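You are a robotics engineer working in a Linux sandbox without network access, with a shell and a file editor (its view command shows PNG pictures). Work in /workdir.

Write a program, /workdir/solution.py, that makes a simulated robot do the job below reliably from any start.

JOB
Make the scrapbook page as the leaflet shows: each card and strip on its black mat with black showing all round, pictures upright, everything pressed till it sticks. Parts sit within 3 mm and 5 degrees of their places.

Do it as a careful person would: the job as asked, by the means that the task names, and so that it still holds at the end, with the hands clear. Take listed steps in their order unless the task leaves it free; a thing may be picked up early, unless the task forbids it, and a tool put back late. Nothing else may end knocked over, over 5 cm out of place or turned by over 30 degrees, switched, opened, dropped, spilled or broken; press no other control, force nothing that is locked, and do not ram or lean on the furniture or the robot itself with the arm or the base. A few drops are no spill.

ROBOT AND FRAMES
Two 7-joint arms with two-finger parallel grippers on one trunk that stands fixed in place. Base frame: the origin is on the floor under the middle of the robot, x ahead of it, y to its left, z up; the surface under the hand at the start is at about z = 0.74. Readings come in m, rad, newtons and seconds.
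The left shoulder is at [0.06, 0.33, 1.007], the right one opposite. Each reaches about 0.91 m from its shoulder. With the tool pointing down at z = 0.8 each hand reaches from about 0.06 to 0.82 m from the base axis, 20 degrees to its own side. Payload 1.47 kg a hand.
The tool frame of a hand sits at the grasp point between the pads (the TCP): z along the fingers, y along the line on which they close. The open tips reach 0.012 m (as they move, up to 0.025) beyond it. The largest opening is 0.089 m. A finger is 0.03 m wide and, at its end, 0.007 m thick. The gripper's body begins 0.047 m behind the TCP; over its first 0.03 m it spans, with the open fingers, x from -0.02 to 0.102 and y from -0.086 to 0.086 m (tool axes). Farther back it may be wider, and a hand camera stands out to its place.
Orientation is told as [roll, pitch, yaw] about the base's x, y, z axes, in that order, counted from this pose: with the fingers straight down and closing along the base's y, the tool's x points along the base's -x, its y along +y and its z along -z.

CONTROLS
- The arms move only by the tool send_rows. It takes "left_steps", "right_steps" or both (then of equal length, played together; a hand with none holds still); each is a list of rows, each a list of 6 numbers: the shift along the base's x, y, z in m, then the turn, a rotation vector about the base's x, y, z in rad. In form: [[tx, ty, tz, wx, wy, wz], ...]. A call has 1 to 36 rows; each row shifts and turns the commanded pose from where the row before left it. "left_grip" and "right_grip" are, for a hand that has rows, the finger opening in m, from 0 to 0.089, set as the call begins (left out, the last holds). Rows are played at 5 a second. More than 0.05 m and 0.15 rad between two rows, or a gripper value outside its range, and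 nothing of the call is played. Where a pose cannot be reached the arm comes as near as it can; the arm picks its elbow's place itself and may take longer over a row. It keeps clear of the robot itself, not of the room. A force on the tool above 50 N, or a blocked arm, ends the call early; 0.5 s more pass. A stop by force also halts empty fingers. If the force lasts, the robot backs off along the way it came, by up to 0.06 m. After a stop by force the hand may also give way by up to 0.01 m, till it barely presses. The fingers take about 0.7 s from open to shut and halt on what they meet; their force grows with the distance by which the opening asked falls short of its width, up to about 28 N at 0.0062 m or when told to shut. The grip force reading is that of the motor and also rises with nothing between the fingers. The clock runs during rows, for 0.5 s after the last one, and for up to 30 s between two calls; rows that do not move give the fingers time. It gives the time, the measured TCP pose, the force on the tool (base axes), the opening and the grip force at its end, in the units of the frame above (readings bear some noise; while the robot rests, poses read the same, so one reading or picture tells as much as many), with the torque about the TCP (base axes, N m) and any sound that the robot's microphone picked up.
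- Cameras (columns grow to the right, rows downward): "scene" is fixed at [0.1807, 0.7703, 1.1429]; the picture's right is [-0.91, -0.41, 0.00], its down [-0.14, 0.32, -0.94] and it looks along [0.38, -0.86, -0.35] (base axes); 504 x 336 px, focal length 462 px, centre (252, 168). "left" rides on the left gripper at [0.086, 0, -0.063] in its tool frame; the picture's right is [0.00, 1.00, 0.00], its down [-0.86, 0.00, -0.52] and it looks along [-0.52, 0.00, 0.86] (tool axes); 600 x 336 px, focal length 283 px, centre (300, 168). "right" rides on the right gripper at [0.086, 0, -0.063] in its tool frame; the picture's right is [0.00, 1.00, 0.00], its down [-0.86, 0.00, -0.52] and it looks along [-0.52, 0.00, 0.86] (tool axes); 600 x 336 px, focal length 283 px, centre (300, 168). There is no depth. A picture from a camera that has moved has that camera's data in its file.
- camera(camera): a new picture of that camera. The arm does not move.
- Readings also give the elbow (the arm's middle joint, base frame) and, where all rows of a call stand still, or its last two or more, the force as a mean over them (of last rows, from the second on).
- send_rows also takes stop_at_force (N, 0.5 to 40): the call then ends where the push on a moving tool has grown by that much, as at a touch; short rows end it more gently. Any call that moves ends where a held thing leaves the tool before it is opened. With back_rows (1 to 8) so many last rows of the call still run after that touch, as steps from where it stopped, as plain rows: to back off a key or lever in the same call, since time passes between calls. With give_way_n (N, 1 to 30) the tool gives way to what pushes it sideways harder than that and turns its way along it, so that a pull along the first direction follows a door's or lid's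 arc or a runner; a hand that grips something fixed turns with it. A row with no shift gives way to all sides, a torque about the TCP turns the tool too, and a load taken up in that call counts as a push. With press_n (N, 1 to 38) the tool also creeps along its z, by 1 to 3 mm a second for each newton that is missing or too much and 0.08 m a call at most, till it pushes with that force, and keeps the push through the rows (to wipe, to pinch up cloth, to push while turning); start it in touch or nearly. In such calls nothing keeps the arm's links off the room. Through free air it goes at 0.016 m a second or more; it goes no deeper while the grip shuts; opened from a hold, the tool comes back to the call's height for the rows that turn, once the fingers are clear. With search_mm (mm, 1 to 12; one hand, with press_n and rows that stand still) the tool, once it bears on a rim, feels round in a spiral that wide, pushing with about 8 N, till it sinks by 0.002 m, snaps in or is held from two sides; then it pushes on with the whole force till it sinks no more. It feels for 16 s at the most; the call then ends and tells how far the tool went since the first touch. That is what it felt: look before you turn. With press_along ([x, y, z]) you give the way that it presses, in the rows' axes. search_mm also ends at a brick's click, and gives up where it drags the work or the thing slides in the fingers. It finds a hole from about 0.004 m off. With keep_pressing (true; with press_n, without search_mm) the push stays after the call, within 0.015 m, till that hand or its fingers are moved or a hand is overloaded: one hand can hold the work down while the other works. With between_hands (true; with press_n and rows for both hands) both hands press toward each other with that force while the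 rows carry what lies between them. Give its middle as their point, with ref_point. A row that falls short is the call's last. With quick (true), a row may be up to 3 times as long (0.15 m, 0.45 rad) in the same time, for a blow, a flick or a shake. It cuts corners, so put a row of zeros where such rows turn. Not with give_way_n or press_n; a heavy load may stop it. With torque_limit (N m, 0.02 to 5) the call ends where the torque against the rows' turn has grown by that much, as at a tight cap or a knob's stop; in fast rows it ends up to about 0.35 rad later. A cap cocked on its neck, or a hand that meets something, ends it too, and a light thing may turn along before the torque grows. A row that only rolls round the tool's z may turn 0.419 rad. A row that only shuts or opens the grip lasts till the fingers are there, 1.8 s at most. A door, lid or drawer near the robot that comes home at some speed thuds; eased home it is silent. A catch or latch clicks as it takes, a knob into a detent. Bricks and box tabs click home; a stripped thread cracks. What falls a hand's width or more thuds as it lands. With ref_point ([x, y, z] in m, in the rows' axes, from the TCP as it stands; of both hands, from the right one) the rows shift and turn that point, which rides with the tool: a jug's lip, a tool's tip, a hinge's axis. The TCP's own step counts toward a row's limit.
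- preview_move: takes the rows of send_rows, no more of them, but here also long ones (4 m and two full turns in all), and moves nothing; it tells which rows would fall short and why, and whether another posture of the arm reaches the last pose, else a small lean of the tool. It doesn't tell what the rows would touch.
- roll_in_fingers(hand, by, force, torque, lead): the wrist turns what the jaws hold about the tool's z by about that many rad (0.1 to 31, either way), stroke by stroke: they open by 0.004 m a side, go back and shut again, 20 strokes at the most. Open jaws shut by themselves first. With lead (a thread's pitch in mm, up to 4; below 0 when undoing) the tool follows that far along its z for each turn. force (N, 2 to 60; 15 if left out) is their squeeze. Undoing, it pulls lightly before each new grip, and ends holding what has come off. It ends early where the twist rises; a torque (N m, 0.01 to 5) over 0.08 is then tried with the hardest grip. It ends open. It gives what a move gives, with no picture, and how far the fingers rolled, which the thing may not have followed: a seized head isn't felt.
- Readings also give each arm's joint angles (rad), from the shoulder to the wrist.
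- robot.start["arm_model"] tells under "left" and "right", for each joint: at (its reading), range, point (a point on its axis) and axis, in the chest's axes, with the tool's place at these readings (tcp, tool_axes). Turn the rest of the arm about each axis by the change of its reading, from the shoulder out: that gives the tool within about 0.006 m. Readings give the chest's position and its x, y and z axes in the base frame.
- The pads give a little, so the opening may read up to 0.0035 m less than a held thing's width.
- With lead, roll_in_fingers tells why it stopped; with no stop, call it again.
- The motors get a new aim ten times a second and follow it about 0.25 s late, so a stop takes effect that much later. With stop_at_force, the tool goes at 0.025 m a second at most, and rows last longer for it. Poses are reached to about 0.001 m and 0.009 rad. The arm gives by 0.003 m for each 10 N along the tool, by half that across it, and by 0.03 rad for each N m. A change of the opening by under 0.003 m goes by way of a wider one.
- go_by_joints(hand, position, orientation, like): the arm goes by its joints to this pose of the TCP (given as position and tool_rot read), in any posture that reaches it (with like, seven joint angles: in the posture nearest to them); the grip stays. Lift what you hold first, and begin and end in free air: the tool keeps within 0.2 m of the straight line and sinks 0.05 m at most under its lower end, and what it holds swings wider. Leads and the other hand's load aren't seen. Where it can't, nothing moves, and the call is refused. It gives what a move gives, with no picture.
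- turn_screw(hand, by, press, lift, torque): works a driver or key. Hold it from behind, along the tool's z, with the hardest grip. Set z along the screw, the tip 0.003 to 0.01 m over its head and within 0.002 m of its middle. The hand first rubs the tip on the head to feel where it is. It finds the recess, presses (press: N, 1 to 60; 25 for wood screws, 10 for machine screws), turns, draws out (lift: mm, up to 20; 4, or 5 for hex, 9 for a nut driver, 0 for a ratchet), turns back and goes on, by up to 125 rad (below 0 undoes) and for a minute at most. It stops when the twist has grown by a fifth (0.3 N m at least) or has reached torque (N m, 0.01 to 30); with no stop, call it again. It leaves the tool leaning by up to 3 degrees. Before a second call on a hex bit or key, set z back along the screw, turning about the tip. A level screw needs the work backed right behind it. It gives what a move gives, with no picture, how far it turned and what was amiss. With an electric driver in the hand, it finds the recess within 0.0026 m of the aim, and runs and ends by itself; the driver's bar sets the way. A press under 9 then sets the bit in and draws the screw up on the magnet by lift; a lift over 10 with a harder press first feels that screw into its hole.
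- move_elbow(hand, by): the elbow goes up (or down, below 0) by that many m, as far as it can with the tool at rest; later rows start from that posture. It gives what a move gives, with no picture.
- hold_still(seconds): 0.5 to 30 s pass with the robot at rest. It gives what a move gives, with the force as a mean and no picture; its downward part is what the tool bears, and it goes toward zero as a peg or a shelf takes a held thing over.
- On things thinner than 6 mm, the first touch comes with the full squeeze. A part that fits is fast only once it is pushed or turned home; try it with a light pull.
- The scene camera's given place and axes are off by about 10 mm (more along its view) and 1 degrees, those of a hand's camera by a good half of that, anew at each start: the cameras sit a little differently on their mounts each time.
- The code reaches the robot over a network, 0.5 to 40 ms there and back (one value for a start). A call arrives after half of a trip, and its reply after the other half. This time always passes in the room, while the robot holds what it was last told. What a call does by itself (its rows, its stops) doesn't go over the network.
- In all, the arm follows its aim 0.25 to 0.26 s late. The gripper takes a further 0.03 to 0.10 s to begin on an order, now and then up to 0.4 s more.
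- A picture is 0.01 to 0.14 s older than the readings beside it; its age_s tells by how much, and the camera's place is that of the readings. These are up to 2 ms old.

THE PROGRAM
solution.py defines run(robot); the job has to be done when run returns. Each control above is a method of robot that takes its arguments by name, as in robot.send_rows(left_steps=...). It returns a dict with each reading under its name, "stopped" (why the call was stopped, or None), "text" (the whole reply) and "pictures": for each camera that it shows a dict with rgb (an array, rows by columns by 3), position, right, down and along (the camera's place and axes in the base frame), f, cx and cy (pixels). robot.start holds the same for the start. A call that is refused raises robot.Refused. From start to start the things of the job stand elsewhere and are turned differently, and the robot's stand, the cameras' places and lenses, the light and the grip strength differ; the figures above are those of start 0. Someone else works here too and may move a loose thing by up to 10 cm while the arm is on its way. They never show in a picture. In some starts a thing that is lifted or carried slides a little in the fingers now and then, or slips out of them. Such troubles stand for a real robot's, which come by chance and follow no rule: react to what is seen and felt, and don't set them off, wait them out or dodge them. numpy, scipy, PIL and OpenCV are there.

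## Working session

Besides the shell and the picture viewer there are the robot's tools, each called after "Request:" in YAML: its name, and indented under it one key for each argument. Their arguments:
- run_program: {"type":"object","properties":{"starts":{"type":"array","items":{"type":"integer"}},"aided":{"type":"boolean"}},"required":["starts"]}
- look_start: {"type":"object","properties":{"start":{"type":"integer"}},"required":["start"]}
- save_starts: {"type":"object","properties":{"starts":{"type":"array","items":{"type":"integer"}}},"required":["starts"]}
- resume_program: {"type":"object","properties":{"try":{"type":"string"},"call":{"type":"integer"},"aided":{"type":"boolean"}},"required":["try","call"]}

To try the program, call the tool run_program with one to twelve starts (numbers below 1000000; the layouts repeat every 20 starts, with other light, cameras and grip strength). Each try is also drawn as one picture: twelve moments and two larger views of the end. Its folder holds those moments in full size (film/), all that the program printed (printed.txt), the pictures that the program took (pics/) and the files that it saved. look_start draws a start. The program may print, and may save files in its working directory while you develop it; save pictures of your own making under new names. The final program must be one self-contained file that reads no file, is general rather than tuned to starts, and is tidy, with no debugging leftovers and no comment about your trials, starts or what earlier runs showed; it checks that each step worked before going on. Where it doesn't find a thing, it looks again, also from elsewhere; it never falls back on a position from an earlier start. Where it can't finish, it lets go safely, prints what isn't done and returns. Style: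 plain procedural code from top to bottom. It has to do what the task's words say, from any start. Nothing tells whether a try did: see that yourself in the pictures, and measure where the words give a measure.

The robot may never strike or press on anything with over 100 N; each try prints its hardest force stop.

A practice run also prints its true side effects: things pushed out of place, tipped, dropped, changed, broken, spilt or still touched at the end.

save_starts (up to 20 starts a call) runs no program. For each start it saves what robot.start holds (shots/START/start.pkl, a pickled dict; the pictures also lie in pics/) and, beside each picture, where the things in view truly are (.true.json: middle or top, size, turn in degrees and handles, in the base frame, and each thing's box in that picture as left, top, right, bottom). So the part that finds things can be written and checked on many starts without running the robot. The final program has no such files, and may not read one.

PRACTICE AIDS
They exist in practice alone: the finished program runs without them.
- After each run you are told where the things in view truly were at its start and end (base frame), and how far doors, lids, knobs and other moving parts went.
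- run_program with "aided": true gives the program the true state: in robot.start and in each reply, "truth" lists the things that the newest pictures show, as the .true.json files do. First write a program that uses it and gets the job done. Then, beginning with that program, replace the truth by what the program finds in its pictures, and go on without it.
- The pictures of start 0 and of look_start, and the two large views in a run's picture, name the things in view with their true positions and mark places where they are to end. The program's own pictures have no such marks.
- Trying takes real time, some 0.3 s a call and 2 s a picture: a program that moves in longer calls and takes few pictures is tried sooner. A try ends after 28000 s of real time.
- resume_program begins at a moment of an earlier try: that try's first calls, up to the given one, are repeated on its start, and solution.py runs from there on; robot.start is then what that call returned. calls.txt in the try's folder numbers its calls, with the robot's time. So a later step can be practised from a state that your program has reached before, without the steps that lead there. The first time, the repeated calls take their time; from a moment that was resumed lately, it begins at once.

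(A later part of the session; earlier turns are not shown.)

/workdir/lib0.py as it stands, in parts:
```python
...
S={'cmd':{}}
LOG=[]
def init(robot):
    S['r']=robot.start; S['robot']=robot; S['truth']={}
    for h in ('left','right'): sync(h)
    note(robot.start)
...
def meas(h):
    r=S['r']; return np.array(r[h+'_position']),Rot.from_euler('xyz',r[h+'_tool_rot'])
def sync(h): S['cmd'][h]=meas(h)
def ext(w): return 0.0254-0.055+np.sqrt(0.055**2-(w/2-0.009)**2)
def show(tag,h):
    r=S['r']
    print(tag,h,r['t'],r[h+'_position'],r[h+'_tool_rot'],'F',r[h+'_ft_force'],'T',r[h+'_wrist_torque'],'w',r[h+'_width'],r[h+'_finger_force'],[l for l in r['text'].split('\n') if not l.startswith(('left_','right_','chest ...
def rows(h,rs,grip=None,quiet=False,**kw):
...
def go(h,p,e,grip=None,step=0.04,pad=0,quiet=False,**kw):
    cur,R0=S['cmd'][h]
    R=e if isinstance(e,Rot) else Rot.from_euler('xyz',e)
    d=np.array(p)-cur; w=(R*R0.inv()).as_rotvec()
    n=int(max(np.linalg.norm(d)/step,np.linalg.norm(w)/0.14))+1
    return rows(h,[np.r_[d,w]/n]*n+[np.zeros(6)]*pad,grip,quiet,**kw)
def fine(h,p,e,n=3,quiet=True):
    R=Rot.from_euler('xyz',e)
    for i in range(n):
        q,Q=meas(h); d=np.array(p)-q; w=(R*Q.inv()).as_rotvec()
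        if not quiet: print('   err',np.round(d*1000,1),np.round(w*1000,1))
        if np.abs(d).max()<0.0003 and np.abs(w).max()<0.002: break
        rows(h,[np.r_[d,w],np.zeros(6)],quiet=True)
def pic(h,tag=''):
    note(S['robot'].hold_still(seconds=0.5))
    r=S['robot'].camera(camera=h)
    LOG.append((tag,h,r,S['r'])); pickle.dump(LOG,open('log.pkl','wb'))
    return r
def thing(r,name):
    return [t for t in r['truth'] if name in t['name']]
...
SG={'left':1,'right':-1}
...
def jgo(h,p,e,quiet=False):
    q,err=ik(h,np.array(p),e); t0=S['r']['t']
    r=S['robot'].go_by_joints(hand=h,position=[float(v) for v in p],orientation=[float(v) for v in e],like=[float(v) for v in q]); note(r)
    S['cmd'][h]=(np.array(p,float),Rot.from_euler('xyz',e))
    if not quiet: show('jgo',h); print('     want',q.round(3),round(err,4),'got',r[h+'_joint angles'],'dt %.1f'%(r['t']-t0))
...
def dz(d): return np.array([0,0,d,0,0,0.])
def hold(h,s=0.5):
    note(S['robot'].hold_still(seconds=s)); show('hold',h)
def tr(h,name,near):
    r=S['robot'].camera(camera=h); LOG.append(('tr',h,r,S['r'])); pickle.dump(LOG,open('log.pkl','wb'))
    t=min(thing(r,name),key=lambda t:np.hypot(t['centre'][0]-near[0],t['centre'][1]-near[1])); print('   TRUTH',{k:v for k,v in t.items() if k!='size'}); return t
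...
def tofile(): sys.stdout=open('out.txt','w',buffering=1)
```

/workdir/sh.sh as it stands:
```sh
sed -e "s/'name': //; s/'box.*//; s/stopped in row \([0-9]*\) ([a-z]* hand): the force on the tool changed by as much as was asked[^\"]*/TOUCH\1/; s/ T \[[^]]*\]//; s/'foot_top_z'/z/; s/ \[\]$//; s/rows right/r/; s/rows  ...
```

```bash
cd /workdir; cat >> lib0.py <<'E'
def press(h,xy,ztop,F,n=10):
    e=S['cmd'][h][1]
    go(h,[*xy,ztop+0.0247+0.012],e,quiet=True); go(h,[*xy,ztop+0.0247+0.003],e,quiet=True)
    rows(h,[dz(-0.001)]*8,stop_at_force=2,quiet=True); rows(h,[Z]*n,press_n=F)
    rows(h,[dz(0.01)]*3+[Z],quiet=True); sync(h)
def both(h,name,near):
    t=tr(h,name,near); P=thing(LOG[-1][2],'album')[0]; print('     page',P['centre'],P['yaw'],P['foot_top_z']); return t
E
cat lib0.py > solution.py; cat >> solution.py <<'E'
def run(robot):
    tofile(); init(robot)
    px,py=thing(robot.start,'album')[0]['centre'][:2]
    jgo('left',[0.4,py+0.45,1.03],[0,0,H],True)
    h='right'; e=[0,0,-H]; W=0.058
    src=[px+0.005,py-0.332]; dst=[px+0.01,py]
    jgo(h,[*src,0.85],e,True); rows(h,[Z]*3,grip=W+0.012,quiet=True)
    zg=0.7548+ext(W)
    go(h,[*src,zg],e,step=0.02,pad=1,quiet=True)
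    rows(h,[Z]*4,grip=W-0.008); go(h,[*src,0.9],e,step=0.02,quiet=True)
    go(h,[0.45,-0.12,0.95],[1.4,0,0][:0]+[0,-1.4,0.0] if 0 else Rot.from_rotvec([1.3,0,0])*Rot.from_euler('xyz',e))
    go('left',[0.45,0.12,1.0],Rot.from_rotvec([-1.0,0,0])*Rot.from_euler('xyz',[0,0,H]))
    pic('left','under'); pic('scene','under')
    go('left',[0.4,py+0.45,1.03],[0,0,H],quiet=True); go(h,[*dst,0.9],e,quiet=True)
    go(h,[*dst,zg-0.002],e,step=0.02,pad=1,quiet=True); fine(h,[*dst,zg-0.002],e,2)
    rows(h,[dz(-0.001)]*8,stop_at_force=2); rows(h,[Z]*3,grip=W+0.01,quiet=True); go(h,[*dst,0.80],e,quiet=True)
    rows(h,[Z]*4,grip=0.0,quiet=True)
    s=1
    for F,n in ((0,0),(5,10),(15,10),(30,30)):
        t=both(h,'mat',dst); c=np.array(t['centre'][:2])
        if F: press(h,c,0.752,F,n)
        print('=====',F,n)
        p=c-s*np.array([0.029+0.007+0.002,0])
        go(h,[*p,0.79],e,quiet=True); go(h,[*p,0.7495+0.0247],e,step=0.005,pad=1,quiet=True)
        for k in range(7):
            r=rows(h,[np.array([s*0.001,0,0,0,0,0]),Z,Z,Z,Z],quiet=True); print('     ',r['right_position'],r['right_ft_force'])
            if abs(r['right_ft_force'][0])>6: break
        both(h,'mat',dst)
        go(h,[*p,0.7495+0.0247],e,quiet=True); go(h,[*p,0.79],e,quiet=True); s=-s
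    go(h,[*dst,0.85],e)
E
```

```text
(no output)
```

Request:
run_program:
  starts: [12]
  aided: true

```text
start 12: the program ran to its end; ended at 121 s after 89 calls; force stops 0; side effects: none; picture: runs/007_start12/film.png
truly, at the start (base frame, m): thin black strip middle [0.52, 0.185, 0.756], turned 0.0 degrees; orange pattern strip middle [0.52, 0.13, 0.756], turned 0.0 degrees; small black mat middle [0.595, -0.392, 0.756], turned -90.0 degrees; small beach print middle [0.595, -0.278, 0.756], turned -90.0 degrees; small black mat middle [0.485, -0.392, 0.756], turned -90.0 degrees; motto card middle [0.485, -0.278, 0.756], turned -90.0 degrees; small black mat middle [0.375, -0.392, 0.756], turned -90.0 degrees; small hills print middle [0.375, -0.278, 0.756], turned -90.0 degrees; broad black strip middle [0.52, 0.314, 0.756], turned 0.0 degrees; grey marbled band middle [0.52, 0.246, 0.756], turned 0.0 degrees; gold chipboard star middle [0.362, 0.145, 0.757], turned -90.0 degrees; brown chipboard compass middle [0.36, 0.215, 0.756], turned -90.0 degrees; red chipboard aeroplane middle [0.36, 0.285, 0.757], turned -90.0 degrees; polka-dot album page middle [0.48, -0.06, 0.747], turned -90.0 degrees; pink project board middle [0.48, -0.06, 0.747], turned -90.0 degrees; scrapbook page leaflet middle [0.81, -0.024, 0.873], turned -92.0 degrees
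truly, at the end (base frame, m): thin black strip middle [0.52, 0.185, 0.756], turned 0.0 degrees; orange pattern strip middle [0.52, 0.13, 0.756], turned 0.0 degrees; small black mat middle [0.595, -0.392, 0.756], turned -90.0 degrees; small beach print middle [0.595, -0.278, 0.756], turned -90.0 degrees; small black mat middle [0.495, -0.058, 0.75], turned -90.0 degrees; motto card middle [0.485, -0.278, 0.756], turned -90.0 degrees; small black mat middle [0.375, -0.392, 0.756], turned -90.0 degrees; small hills print middle [0.375, -0.278, 0.756], turned -90.0 degrees; broad black strip middle [0.52, 0.314, 0.756], turned 0.0 degrees; gold chipboard star middle [0.362, 0.145, 0.757], turned -90.0 degrees; polka-dot album page middle [0.48, -0.059, 0.747], turned -90.0 degrees; pink project board middle [0.48, -0.06, 0.747], turned -90.0 degrees; scrapbook page leaflet middle [0.81, -0.024, 0.873], turned -92.0 degrees
```

```bash
cd /workdir; bash sh.sh runs/007_start12/out.txt; python3 -c "
import pickle,numpy as np,cv2
L=pickle.load(open('runs/007_start12/log.pkl','rb'))
a=L[0][2]['pictures']['left']['rgb']; b=L[1][2]['pictures']['scene']['rgb']
cv2.imwrite('v/a.png',cv2.resize(np.hstack([a,b]),None,fx=1.5,fy=1.5)[...,::-1])"
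```

```text
r 9.2 [0.4845, -0.3914, 0.7766] [0.0, -0.001, -1.569] F [0.2, -0.1, 0.4] w 0.0578 21.8
r 13.7 [0.4494, -0.1182, 0.9486] [0.007, 1.299, -1.565] F [-0.8, 0.1, 0.1] w 0.0578 22.4
l 15.9 [0.4489, 0.12, 0.9996] [0.003, 0.995, 1.574] F [-0.3, 0.0, -0.9] w 0.089 0.0
r 28.6 [0.4903, -0.0603, 0.7709] [0.001, 0.0, -1.569] F [0.6, 0.4, 0.1] w 0.0578 22.0 ["TOUCH5"]
   TRUTH {'small black mat', [0.49, -0.061, 0.75], 'yaw': -90.0, 'tilt': 0, z: [0.748, 0.752]}
     page [0.48, -0.06, 0.747] -90.0 [0.746, 0.748]
===== 0 0
      [0.4531, -0.0591, 0.7731] [0.5, -0.6, 0.8]
      [0.4545, -0.0597, 0.7731] [-0.6, -1.1, 0.0]
      [0.4556, -0.0589, 0.774] [-0.1, 0.2, -0.7]
      [0.4564, -0.0587, 0.7756] [-1.5, -0.1, 3.8]
      [0.4566, -0.0588, 0.7757] [-2.4, 1.0, 5.1]
      [0.4576, -0.0585, 0.7764] [-1.7, -1.2, 5.0]
      [0.4586, -0.0588, 0.7765] [-2.7, -0.6, 5.0]
   TRUTH {'small black mat', [0.492, -0.061, 0.75], 'yaw': -90.0, 'tilt': 0, z: [0.748, 0.752]}
     page [0.48, -0.06, 0.747] -90.0 [0.746, 0.748]
   TRUTH {'small black mat', [0.492, -0.061, 0.75], 'yaw': -90.0, 'tilt': 0, z: [0.748, 0.752]}
     page [0.48, -0.06, 0.747] -90.0 [0.746, 0.748]
r 53.2 [0.4923, -0.0602, 0.7763] [-0.004, -0.002, -1.576] F [-1.4, -0.9, 4.1] w 0.0001 21.7
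===== 5 10
      [0.5296, -0.0611, 0.7726] [0.1, 0.3, -0.4]
      [0.5288, -0.0615, 0.7736] [0.1, 0.6, 0.6]
      [0.5275, -0.0611, 0.7735] [0.2, 0.5, 1.4]
      [0.5267, -0.0616, 0.7735] [-0.7, 0.7, 0.1]
      [0.5257, -0.0618, 0.7752] [0.0, -1.8, 3.1]
      [0.5257, -0.0617, 0.7752] [0.9, -0.7, 2.5]
      [0.5251, -0.0616, 0.7757] [1.8, -1.7, 2.8]
   TRUTH {'small black mat', [0.491, -0.061, 0.75], 'yaw': -90.0, 'tilt': 0, z: [0.748, 0.752]}
     page [0.48, -0.06, 0.747] -90.0 [0.746, 0.748]
   TRUTH {'small black mat', [0.491, -0.061, 0.75], 'yaw': -90.0, 'tilt': 0, z: [0.748, 0.752]}
     page [0.48, -0.06, 0.747] -90.0 [0.746, 0.748]
r 75.0 [0.4919, -0.063, 0.7762] [0.005, 0.002, -1.569] F [-5.3, -3.5, 15.1] w 0.0001 21.6
===== 15 10
      [0.4549, -0.0611, 0.7728] [0.3, 0.3, 0.6]
      [0.456, -0.0612, 0.7729] [-0.8, -0.3, 0.7]
      [0.4567, -0.0608, 0.773] [-1.5, -0.5, 0.6]
      [0.4589, -0.0605, 0.7747] [0.6, 0.7, 1.7]
      [0.459, -0.0604, 0.7747] [-2.7, -0.8, 6.4]
      [0.459, -0.0604, 0.7747] [-1.6, -1.6, 5.1]
      [0.4593, -0.0601, 0.7751] [-2.9, -2.5, 6.7]
   TRUTH {'small black mat', [0.494, -0.06, 0.75], 'yaw': -90.0, 'tilt': 0, z: [0.748, 0.752]}
     page [0.481, -0.059, 0.747] -90.0 [0.746, 0.748]
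   TRUTH {'small black mat', [0.494, -0.06, 0.75], 'yaw': -90.0, 'tilt': 0, z: [0.748, 0.752]}
     page [0.481, -0.059, 0.747] -90.0 [0.746, 0.748]
r 102.4 [0.4961, -0.0577, 0.7762] [0.003, 0.0, -1.571] F [-8.9, -6.3, 29.0] w 0.0001 22.0
===== 30 30
      [0.5315, -0.0593, 0.7746] [1.4, 0.8, 4.0]
      [0.5309, -0.0593, 0.7751] [1.8, 0.5, 4.2]
      [0.5297, -0.0597, 0.776] [3.0, 1.3, 5.1]
      [0.5292, -0.0599, 0.7762] [2.3, 0.3, 5.6]
      [0.529, -0.0599, 0.7762] [2.8, -0.1, 5.8]
      [0.5279, -0.0593, 0.7763] [3.5, -1.1, 5.0]
      [0.5277, -0.0593, 0.7763] [3.6, -0.8, 6.0]
   TRUTH {'small black mat', [0.495, -0.058, 0.75], 'yaw': -90.0, 'tilt': 0, z: [0.748, 0.752]}
     page [0.481, -0.059, 0.747] -90.0 [0.746, 0.748]
r 121.1 [0.4874, -0.0604, 0.8494] [-0.003, -0.003, -1.571] F [0.4, 0.0, -0.3] w 0.0001 21.0
```

View /workdir/v/a.png

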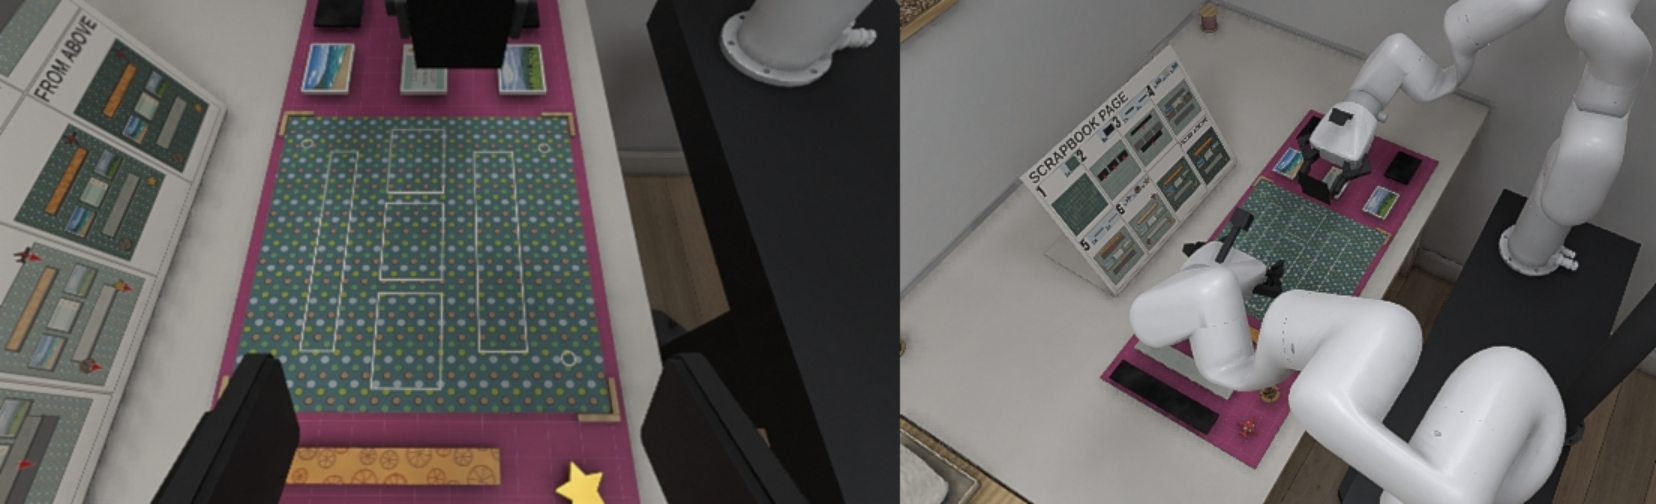

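```bash
cd /workdir; cat lib0.py > solution.py; cat >> solution.py <<'E'
def run(robot):
    tofile(); init(robot)
    px,py=thing(robot.start,'album')[0]['centre'][:2]
    jgo('left',[0.4,py+0.45,1.03],[0,0,H],True)
    h='right'; e=[0,0,-H]; W=0.058
    src=[px+0.115,py-0.332]; dst=[px+0.01,py+0.094]
    jgo(h,[*src,0.85],e,True); rows(h,[Z]*3,grip=W+0.012,quiet=True)
    zg=0.7548+ext(W)
    go(h,[*src,zg],e,step=0.02,pad=1,quiet=True)
    rows(h,[Z]*4,grip=W-0.008); go(h,[*src,0.83],e,step=0.02,quiet=True)
    jgo(h,[*dst,0.83],e,True)
    go(h,[*dst,zg-0.002],e,step=0.02,pad=1,quiet=True); fine(h,[*dst,zg-0.002],e,2)
    rows(h,[dz(-0.001)]*8,stop_at_force=2); rows(h,[Z]*3,grip=W+0.01,quiet=True); go(h,[*dst,0.80],e,quiet=True)
    s=1
    for F,n in ((0,0),(0,0),(4,10),(8,10),(15,10),(30,30)):
        t=both(h,'mat',dst); c=np.array(t['centre'][:2])
        if F:
            rows(h,[Z]*4,grip=0.0,quiet=True); press(h,c,0.752,F,n); t=both(h,'mat',dst); c=np.array(t['centre'][:2])
        print('=====',F,n)
        rows(h,[Z]*4,grip=0.064,quiet=True)
        go(h,[*c,0.79],e,quiet=True); go(h,[*c,0.7497+ext(0.064)],e,step=0.005,pad=1,quiet=True)
        for k in range(3):
            r=rows(h,[np.array([s*0.002,0,0,0,0,0]),Z,Z,Z,Z],quiet=True); print('     ',r['right_position'],r['right_ft_force'])
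            if abs(r['right_ft_force'][0])>6: break
        go(h,[*c,0.7497+ext(0.064)],e,quiet=True); go(h,[*c,0.79],e,quiet=True); s=-s
    both(h,'mat',dst)
    go(h,[*dst,0.85],e)
E
```

```text
(no output)
```

Request:
run_program:
  starts: [12]
  aided: true

```text
start 12: the program ran to its end; ended at 120 s after 97 calls; force stops 0; side effects: none; picture: runs/008_start12/film.png
truly, at the start (base frame, m): thin black strip middle [0.52, 0.185, 0.756], turned 0.0 degrees; orange pattern strip middle [0.52, 0.13, 0.756], turned 0.0 degrees; small black mat middle [0.595, -0.392, 0.756], turned -90.0 degrees; small beach print middle [0.595, -0.278, 0.756], turned -90.0 degrees; small black mat middle [0.485, -0.392, 0.756], turned -90.0 degrees; motto card middle [0.485, -0.278, 0.756], turned -90.0 degrees; small black mat middle [0.375, -0.392, 0.756], turned -90.0 degrees; small hills print middle [0.375, -0.278, 0.756], turned -90.0 degrees; broad black strip middle [0.52, 0.314, 0.756], turned 0.0 degrees; grey marbled band middle [0.52, 0.246, 0.756], turned 0.0 degrees; gold chipboard star middle [0.362, 0.145, 0.757], turned -90.0 degrees; brown chipboard compass middle [0.36, 0.215, 0.756], turned -90.0 degrees; red chipboard aeroplane middle [0.36, 0.285, 0.757], turned -90.0 degrees; polka-dot album page middle [0.48, -0.06, 0.747], turned -90.0 degrees; pink project board middle [0.48, -0.06, 0.747], turned -90.0 degrees; scrapbook page leaflet middle [0.81, -0.024, 0.873], turned -92.0 degrees
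truly, at the end (base frame, m): thin black strip middle [0.52, 0.185, 0.756], turned 0.0 degrees; orange pattern strip middle [0.52, 0.13, 0.756], turned 0.0 degrees; small black mat middle [0.49, 0.034, 0.75], turned -90.0 degrees; small beach print middle [0.595, -0.278, 0.756], turned -90.0 degrees; small black mat middle [0.485, -0.392, 0.756], turned -90.0 degrees; motto card middle [0.485, -0.278, 0.756], turned -90.0 degrees; small black mat middle [0.375, -0.392, 0.756], turned -90.0 degrees; small hills print middle [0.375, -0.278, 0.756], turned -90.0 degrees; broad black strip middle [0.52, 0.314, 0.756], turned 0.0 degrees; grey marbled band middle [0.52, 0.246, 0.756], turned 0.0 degrees; gold chipboard star middle [0.362, 0.145, 0.757], turned -90.0 degrees; brown chipboard compass middle [0.36, 0.215, 0.756], turned -90.0 degrees; red chipboard aeroplane middle [0.36, 0.285, 0.757], turned -90.0 degrees; polka-dot album page middle [0.48, -0.059, 0.747], turned -90.0 degrees; pink project board middle [0.48, -0.06, 0.747], turned -90.0 degrees; scrapbook page leaflet middle [0.81, -0.024, 0.873], turned -92.0 degrees
```

```bash
cd /workdir; bash sh.sh runs/008_start12/out.txt
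```

```text
r 9.2 [0.5943, -0.3913, 0.777] [-0.002, 0.0, -1.571] F [0.1, -0.1, 0.5] w 0.0578 21.8
r 17.1 [0.4901, 0.0324, 0.7711] [0.0, 0.0, -1.571] F [0.1, -0.1, 0.1] w 0.0578 22.3 ["TOUCH6"]
   TRUTH {'small black mat', [0.49, 0.032, 0.75], 'yaw': -90.0, 'tilt': 0, z: [0.748, 0.752]}
     page [0.48, -0.06, 0.747] -90.0 [0.746, 0.748]
===== 0 0
      [0.4929, 0.0316, 0.7701] [0.5, 0.3, 0.0]
      [0.4948, 0.0321, 0.7712] [-0.2, 0.8, 3.0]
      [0.4952, 0.0322, 0.7711] [-1.9, -1.2, 3.7]
   TRUTH {'small black mat', [0.491, 0.032, 0.75], 'yaw': -90.0, 'tilt': 0, z: [0.748, 0.752]}
     page [0.48, -0.06, 0.747] -90.0 [0.746, 0.748]
===== 0 0
      [0.4892, 0.0307, 0.77] [-0.2, -0.1, -0.1]
      [0.4869, 0.0306, 0.7697] [-0.4, 0.7, -0.4]
      [0.4854, 0.031, 0.7707] [0.0, 0.3, 2.6]
   TRUTH {'small black mat', [0.49, 0.032, 0.75], 'yaw': -90.0, 'tilt': 0, z: [0.748, 0.752]}
     page [0.479, -0.06, 0.747] -90.0 [0.746, 0.748]
r 46.3 [0.4901, 0.032, 0.7763] [0.0, 0.0, -1.571] F [-0.8, -1.0, 2.9] w 0.0 21.8
   TRUTH {'small black mat', [0.49, 0.032, 0.75], 'yaw': -90.0, 'tilt': 0, z: [0.748, 0.752]}
     page [0.479, -0.06, 0.747] -90.0 [0.746, 0.748]
===== 4 10
      [0.4911, 0.0319, 0.7705] [-0.2, -0.8, 1.1]
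      [0.4931, 0.0312, 0.7708] [0.4, -0.5, -0.5]
      [0.4955, 0.0318, 0.7717] [-0.2, 1.2, 2.9]
   TRUTH {'small black mat', [0.49, 0.032, 0.75], 'yaw': -90.0, 'tilt': 0, z: [0.748, 0.752]}
     page [0.479, -0.06, 0.747] -90.0 [0.746, 0.748]
r 65.6 [0.4906, 0.0315, 0.7763] [0.002, 0.0, -1.571] F [-2.3, -2.4, 8.5] w 0.0001 22.4
   TRUTH {'small black mat', [0.49, 0.032, 0.75], 'yaw': -90.0, 'tilt': 0, z: [0.748, 0.752]}
     page [0.48, -0.06, 0.747] -90.0 [0.746, 0.748]
===== 8 10
      [0.4892, 0.0324, 0.7688] [-0.6, -0.3, 0.6]
      [0.4874, 0.0336, 0.7698] [-0.4, -0.4, -0.2]
      [0.4854, 0.0335, 0.7697] [0.6, 0.2, 0.1]
   TRUTH {'small black mat', [0.489, 0.032, 0.75], 'yaw': -90.0, 'tilt': 0, z: [0.748, 0.752]}
     page [0.479, -0.06, 0.747] -90.0 [0.746, 0.748]
r 84.5 [0.49, 0.034, 0.7763] [0.0, 0.0, -1.571] F [-3.9, -4.9, 13.7] w 0.0001 22.1
   TRUTH {'small black mat', [0.489, 0.032, 0.75], 'yaw': -90.0, 'tilt': 0, z: [0.748, 0.752]}
     page [0.48, -0.059, 0.747] -90.0 [0.746, 0.748]
===== 15 10
      [0.4918, 0.0315, 0.7696] [0.4, -0.3, 0.5]
      [0.4941, 0.0317, 0.7694] [-2.0, 0.3, 0.7]
      [0.4943, 0.0315, 0.7692] [-3.8, 0.6, 1.2]
   TRUTH {'small black mat', [0.491, 0.032, 0.75], 'yaw': -90.0, 'tilt': 0, z: [0.748, 0.752]}
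     page [0.481, -0.06, 0.747] -90.0 [0.746, 0.748]
r 107.1 [0.4936, 0.0343, 0.7761] [0.007, 0.004, -1.571] F [-8.9, -7.0, 29.2] w 0.0001 21.9
   TRUTH {'small black mat', [0.493, 0.035, 0.75], 'yaw': -90.0, 'tilt': 0, z: [0.748, 0.752]}
     page [0.481, -0.059, 0.747] -90.0 [0.746, 0.748]
===== 30 30
      [0.4907, 0.0358, 0.7691] [0.4, 0.4, 0.3]
      [0.4893, 0.0347, 0.7694] [1.6, 0.8, 1.0]
      [0.487, 0.0346, 0.7681] [-0.8, 0.2, -0.2]
   TRUTH {'small black mat', [0.49, 0.034, 0.75], 'yaw': -90.0, 'tilt': 0, z: [0.748, 0.752]}
     page [0.48, -0.059, 0.747] -90.0 [0.746, 0.748]
r 120.1 [0.4902, 0.0339, 0.8515] [0.002, 0.0, -1.571] F [0.8, -0.7, 0.6] w 0.0639 0.1
```

```bash
cd /workdir; cat >> lib0.py <<'E'
def press2(h,xy,ztop,F,n=5):
    e=S['cmd'][h][1]
    go(h,[*xy,ztop+0.0247+0.012],e,quiet=True); go(h,[*xy,ztop+0.0247+0.003],e,quiet=True)
    rows(h,[dz(-0.001)]*8,stop_at_force=1.5,quiet=True)
    rad=np.r_[np.array(xy)-[0.06,0.33*SG[h]],0]; rad/=np.linalg.norm(rad)
    d=np.r_[-rad*0.00017*F,0,0,0]+dz(-0.00052*F)
    rows(h,[d/3]*3+[Z]*n)
    rows(h,[-d/2]*2+[dz(0.01)]*2+[Z],quiet=True)
def setz(h,xy,z):
    e=S['cmd'][h][1]
    go(h,[*xy,z+0.001],e,step=0.01,pad=1,quiet=True)
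    for i in range(4):
        err=z-meas(h)[0][2]
        if abs(err)<0.0003: break
        rows(h,[dz(err*0.8),Z],quiet=True)
E
cat lib0.py > solution.py; cat >> solution.py <<'E'
def run(robot):
    tofile(); init(robot)
    px,py=thing(robot.start,'album')[0]['centre'][:2]
    jgo('left',[0.4,py+0.45,1.03],[0,0,H],True)
    h='right'; e=[0,0,-H]; W=0.058
    src=[px+0.115,py-0.332]; dst=[px+0.01,py+0.094]
    jgo(h,[*src,0.85],e,True)
    def move(src,z):
        rows(h,[Z]*3,grip=W+0.008,quiet=True); go(h,[*src,0.795],e,quiet=True)
        setz(h,src,z+0.0008+ext(W))
        rows(h,[Z]*4,grip=W-0.008,quiet=True); rows(h,[dz(0.002)]*3+[dz(0.01)],quiet=True); both(h,'mat',src)
        go(h,[*dst,0.795],e,quiet=True)
        go(h,[*dst,0.7735],e,step=0.02,pad=1,quiet=True); fine(h,[*dst,0.7735],e,2)
        rows(h,[dz(-0.001)]*8,stop_at_force=1.5,quiet=True); rows(h,[Z]*3,grip=W+0.008,quiet=True); go(h,[*dst,0.80],e,quiet=True)
    move(src,0.754)
    for F,n in ((0,0),(3,5),(6,5),(10,5),(16,10),(28,10)):
        print('=====',F,n)
        t=both(h,'mat',dst); c=np.array(t['centre'][:2])
        if F:
            rows(h,[Z]*4,grip=0.0,quiet=True); press2(h,c,0.752,F,n); t=both(h,'mat',dst); c=np.array(t['centre'][:2])
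        rows(h,[Z]*4,grip=0.064,quiet=True)
        go(h,[*c,0.79],e,quiet=True); setz(h,c,0.7486+ext(0.064)); show('at',h)
        rows(h,[np.array([0.001,0,0,0,0,0])]*12,stop_at_force=4); hold(h)
        t=both(h,'mat',dst)
        go(h,[*t['centre'][:2],0.7486+ext(0.064)],e,quiet=True); go(h,[*t['centre'][:2],0.79],e,quiet=True)
        t=thing(robot.camera(camera=h),'mat'); t=min(t,key=lambda t:abs(t['centre'][1]-dst[1]))
        move(t['centre'][:2],0.748)
    go(h,[*dst,0.85],e)
E
```

```text
(no output)
```

Request:
run_program:
  starts: [12]
  aided: true

```text
start 12: the program ran to its end; ended at 234 s after 219 calls; force stops 0; side effects: none; picture: runs/009_start12/film.png
truly, at the start (base frame, m): thin black strip middle [0.52, 0.185, 0.756], turned 0.0 degrees; orange pattern strip middle [0.52, 0.13, 0.756], turned 0.0 degrees; small black mat middle [0.595, -0.392, 0.756], turned -90.0 degrees; small beach print middle [0.595, -0.278, 0.756], turned -90.0 degrees; small black mat middle [0.485, -0.392, 0.756], turned -90.0 degrees; motto card middle [0.485, -0.278, 0.756], turned -90.0 degrees; small black mat middle [0.375, -0.392, 0.756], turned -90.0 degrees; small hills print middle [0.375, -0.278, 0.756], turned -90.0 degrees; broad black strip middle [0.52, 0.314, 0.756], turned 0.0 degrees; grey marbled band middle [0.52, 0.246, 0.756], turned 0.0 degrees; gold chipboard star middle [0.362, 0.145, 0.757], turned -90.0 degrees; brown chipboard compass middle [0.36, 0.215, 0.756], turned -90.0 degrees; red chipboard aeroplane middle [0.36, 0.285, 0.757], turned -90.0 degrees; polka-dot album page middle [0.48, -0.06, 0.747], turned -90.0 degrees; pink project board middle [0.48, -0.06, 0.747], turned -90.0 degrees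; scrapbook page leaflet middle [0.81, -0.024, 0.873], turned -92.0 degrees
truly, at the end (base frame, m): thin black strip middle [0.52, 0.185, 0.756], turned 0.0 degrees; orange pattern strip middle [0.52, 0.13, 0.756], turned 0.0 degrees; small black mat middle [0.491, 0.036, 0.75], turned -90.0 degrees; small beach print middle [0.595, -0.278, 0.756], turned -90.0 degrees; small black mat middle [0.485, -0.392, 0.756], turned -90.0 degrees; motto card middle [0.485, -0.278, 0.756], turned -90.0 degrees; small black mat middle [0.375, -0.392, 0.756], turned -90.0 degrees; small hills print middle [0.375, -0.278, 0.756], turned -90.0 degrees; broad black strip middle [0.52, 0.314, 0.756], turned 0.0 degrees; grey marbled band middle [0.52, 0.246, 0.756], turned 0.0 degrees; gold chipboard star middle [0.362, 0.145, 0.757], turned -90.0 degrees; brown chipboard compass middle [0.36, 0.215, 0.756], turned -90.0 degrees; red chipboard aeroplane middle [0.36, 0.285, 0.757], turned -90.0 degrees; polka-dot album page middle [0.481, -0.059, 0.747], turned -90.0 degrees; pink project board middle [0.48, -0.06, 0.747], turned -90.0 degrees; scrapbook page leaflet middle [0.81, -0.024, 0.873], turned -92.0 degrees
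```

```bash
cd /workdir; bash sh.sh runs/009_start12/out.txt | sed "s/TRUTH {'small black mat',//" | awk '{if ($1=="page") printf "%s", $0; else printf "\n%s", $0}'
```

```text
    [0.594, -0.393, 0.771], 'yaw': -90.0, 'tilt': 0, z: [0.769, 0.773]}     page [0.48, -0.06, 0.747] -90.0 [0.746, 0.748]
===== 0 0
    [0.49, 0.033, 0.75], 'yaw': -90.0, 'tilt': 0, z: [0.748, 0.752]}     page [0.48, -0.06, 0.747] -90.0 [0.746, 0.748]
at right 29.9 [0.4904, 0.0329, 0.7689] [0.003, 0.002, -1.571] F [0.4, 0.2, -0.3] w 0.0633 0.0
r 32.8 [0.5005, 0.0314, 0.7699] [0.003, 0.002, -1.571] F [-0.1, 0.1, -0.2] w 0.0633 0.1
hold right 33.9 [0.5004, 0.0316, 0.7699] [0.003, 0.002, -1.571] F [0.2, 0.3, -0.7] w 0.0633 0.1
    [0.498, 0.033, 0.75], 'yaw': -90.0, 'tilt': 0, z: [0.748, 0.752]}     page [0.48, -0.06, 0.747] -90.0 [0.746, 0.748]
    [0.497, 0.034, 0.765], 'yaw': -90.0, 'tilt': 0, z: [0.763, 0.767]}     page [0.48, -0.06, 0.747] -90.0 [0.746, 0.748]
===== 3 5
    [0.489, 0.035, 0.75], 'yaw': -90.0, 'tilt': 0, z: [0.748, 0.752]}     page [0.48, -0.06, 0.747] -90.0 [0.746, 0.748]
r 57.6 [0.4899, 0.0343, 0.7764] [0.002, 0.003, -1.571] F [-2.0, 0.0, 3.3] w 0.0001 22.4
    [0.489, 0.035, 0.75], 'yaw': -90.0, 'tilt': 0, z: [0.748, 0.752]}     page [0.48, -0.06, 0.747] -90.0 [0.746, 0.748]
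at right 67.0 [0.4904, 0.035, 0.7686] [0.0, 0.005, -1.571] F [0.9, -0.2, -0.1] w 0.064 0.0
r 69.9 [0.4999, 0.0359, 0.7684] [0.0, 0.005, -1.571] F [0.0, 0.3, 0.5] w 0.064 0.2
hold right 71.0 [0.5, 0.0357, 0.7684] [0.0, 0.005, -1.571] F [-0.4, -0.2, -0.3] w 0.064 0.0
    [0.497, 0.035, 0.75], 'yaw': -90.0, 'tilt': 0, z: [0.748, 0.752]}     page [0.481, -0.06, 0.747] -90.0 [0.746, 0.748]
    [0.496, 0.035, 0.764], 'yaw': -90.0, 'tilt': 0, z: [0.762, 0.766]}     page [0.481, -0.06, 0.747] -90.0 [0.746, 0.748]
===== 6 5
    [0.49, 0.033, 0.75], 'yaw': -90.0, 'tilt': 0, z: [0.748, 0.752]}     page [0.481, -0.06, 0.747] -90.0 [0.746, 0.748]
r 93.6 [0.4895, 0.0336, 0.7762] [0.005, -0.002, -1.571] F [0.0, -0.3, 2.9] w 0.0 22.1
    [0.49, 0.033, 0.75], 'yaw': -90.0, 'tilt': 0, z: [0.748, 0.752]}     page [0.481, -0.06, 0.747] -90.0 [0.746, 0.748]
at right 99.9 [0.4901, 0.0324, 0.7689] [-0.002, 0.002, -1.571] F [0.4, -0.7, -0.3] w 0.0639 0.1
r 101.7 [0.4936, 0.0329, 0.7683] [-0.004, 0.002, -1.571] F [-2.1, 0.4, 1.7] w 0.0643 1.0 ["TOUCH6"]
hold right 102.8 [0.4936, 0.0329, 0.7683] [-0.004, 0.002, -1.571] F [-1.9, 0.6, 1.2] w 0.0643 1.2
    [0.49, 0.033, 0.75], 'yaw': -90.0, 'tilt': 0, z: [0.748, 0.752]}     page [0.481, -0.06, 0.747] -90.0 [0.746, 0.748]
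    [0.489, 0.032, 0.765], 'yaw': -90.0, 'tilt': 0, z: [0.763, 0.767]}     page [0.481, -0.06, 0.747] -90.0 [0.746, 0.748]
===== 10 5
    [0.49, 0.035, 0.75], 'yaw': -90.0, 'tilt': 0, z: [0.748, 0.752]}     page [0.481, -0.06, 0.747] -90.0 [0.746, 0.748]
r 126.6 [0.4894, 0.035, 0.7761] [0.007, 0.006, -1.562] F [0.0, 0.2, 6.8] w 0.0 22.2
    [0.49, 0.035, 0.75], 'yaw': -90.0, 'tilt': 0, z: [0.748, 0.752]}     page [0.481, -0.06, 0.747] -90.0 [0.746, 0.748]
at right 136.0 [0.4911, 0.0345, 0.7687] [-0.003, 0.0, -1.578] F [0.2, -0.1, 0.6] w 0.0645 0.0
r 138.4 [0.4959, 0.0351, 0.7685] [-0.01, 0.002, -1.576] F [-2.0, 0.1, 1.4] w 0.0645 0.7 ["TOUCH9"]
hold right 139.4 [0.4957, 0.0344, 0.7688] [0.0, -0.002, -1.576] F [-1.9, 1.7, 0.4] w 0.0647 0.9
    [0.492, 0.035, 0.75], 'yaw': -90.0, 'tilt': 0, z: [0.748, 0.752]}     page [0.481, -0.06, 0.747] -90.0 [0.746, 0.748]
    [0.492, 0.033, 0.765], 'yaw': -90.0, 'tilt': 0, z: [0.763, 0.767]}     page [0.481, -0.06, 0.747] -90.0 [0.746, 0.748]
===== 16 10
    [0.491, 0.032, 0.75], 'yaw': -90.0, 'tilt': 0, z: [0.748, 0.752]}     page [0.481, -0.06, 0.747] -90.0 [0.746, 0.748]
r 167.1 [0.4911, 0.0336, 0.7763] [0.0, 0.003, -1.578] F [-2.6, -1.6, 14.4] w 0.0001 22.6
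    [0.491, 0.033, 0.75], 'yaw': -90.0, 'tilt': 0, z: [0.748, 0.752]}     page [0.481, -0.06, 0.747] -90.0 [0.746, 0.748]
at right 173.5 [0.4893, 0.0339, 0.7688] [0.0, -0.002, -1.569] F [-0.6, 0.5, 0.6] w 0.0643 0.0
r 175.9 [0.4987, 0.0331, 0.7717] [-0.002, 0.0, -1.569] F [-0.2, 0.8, 2.9] w 0.0643 0.3 ["TOUCH9"]
hold right 176.9 [0.4988, 0.0332, 0.7714] [-0.004, -0.002, -1.569] F [0.3, 0.1, 4.8] w 0.0649 0.9
    [0.493, 0.033, 0.75], 'yaw': -90.0, 'tilt': 0, z: [0.748, 0.752]}     page [0.481, -0.06, 0.747] -90.0 [0.746, 0.748]
    [0.492, 0.034, 0.767], 'yaw': -90.0, 'tilt': 0, z: [0.765, 0.769]}     page [0.48, -0.06, 0.747] -90.0 [0.746, 0.748]
===== 28 10
    [0.491, 0.034, 0.75], 'yaw': -90.0, 'tilt': 0, z: [0.748, 0.752]}     page [0.48, -0.059, 0.747] -90.0 [0.746, 0.748]
r 204.6 [0.4909, 0.0347, 0.7761] [0.016, 0.005, -1.578] F [-2.0, -2.6, 20.4] w 0.0 22.0
    [0.491, 0.034, 0.75], 'yaw': -90.0, 'tilt': 0, z: [0.748, 0.752]}     page [0.481, -0.059, 0.747] -90.0 [0.746, 0.748]
at right 213.8 [0.4916, 0.0334, 0.7695] [-0.004, -0.002, -1.567] F [-0.7, -0.7, -1.0] w 0.0641 0.0
r 216.1 [0.4958, 0.0342, 0.7689] [-0.007, -0.004, -1.567] F [-0.7, 0.1, 1.1] w 0.0642 0.0 ["TOUCH9"]
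hold right 217.1 [0.496, 0.0334, 0.7688] [-0.007, -0.004, -1.566] F [0.4, 0.4, 0.4] w 0.0642 0.1
    [0.493, 0.034, 0.75], 'yaw': -90.0, 'tilt': 0, z: [0.748, 0.752]}     page [0.481, -0.059, 0.747] -90.0 [0.746, 0.748]
    [0.493, 0.034, 0.767], 'yaw': -90.0, 'tilt': 0, z: [0.765, 0.769]}     page [0.481, -0.059, 0.747] -90.0 [0.746, 0.748]
r 233.5 [0.4893, 0.0342, 0.8505] [0.003, 0.002, -1.564] F [0.8, 0.7, -1.0] w 0.0663 0.1
```

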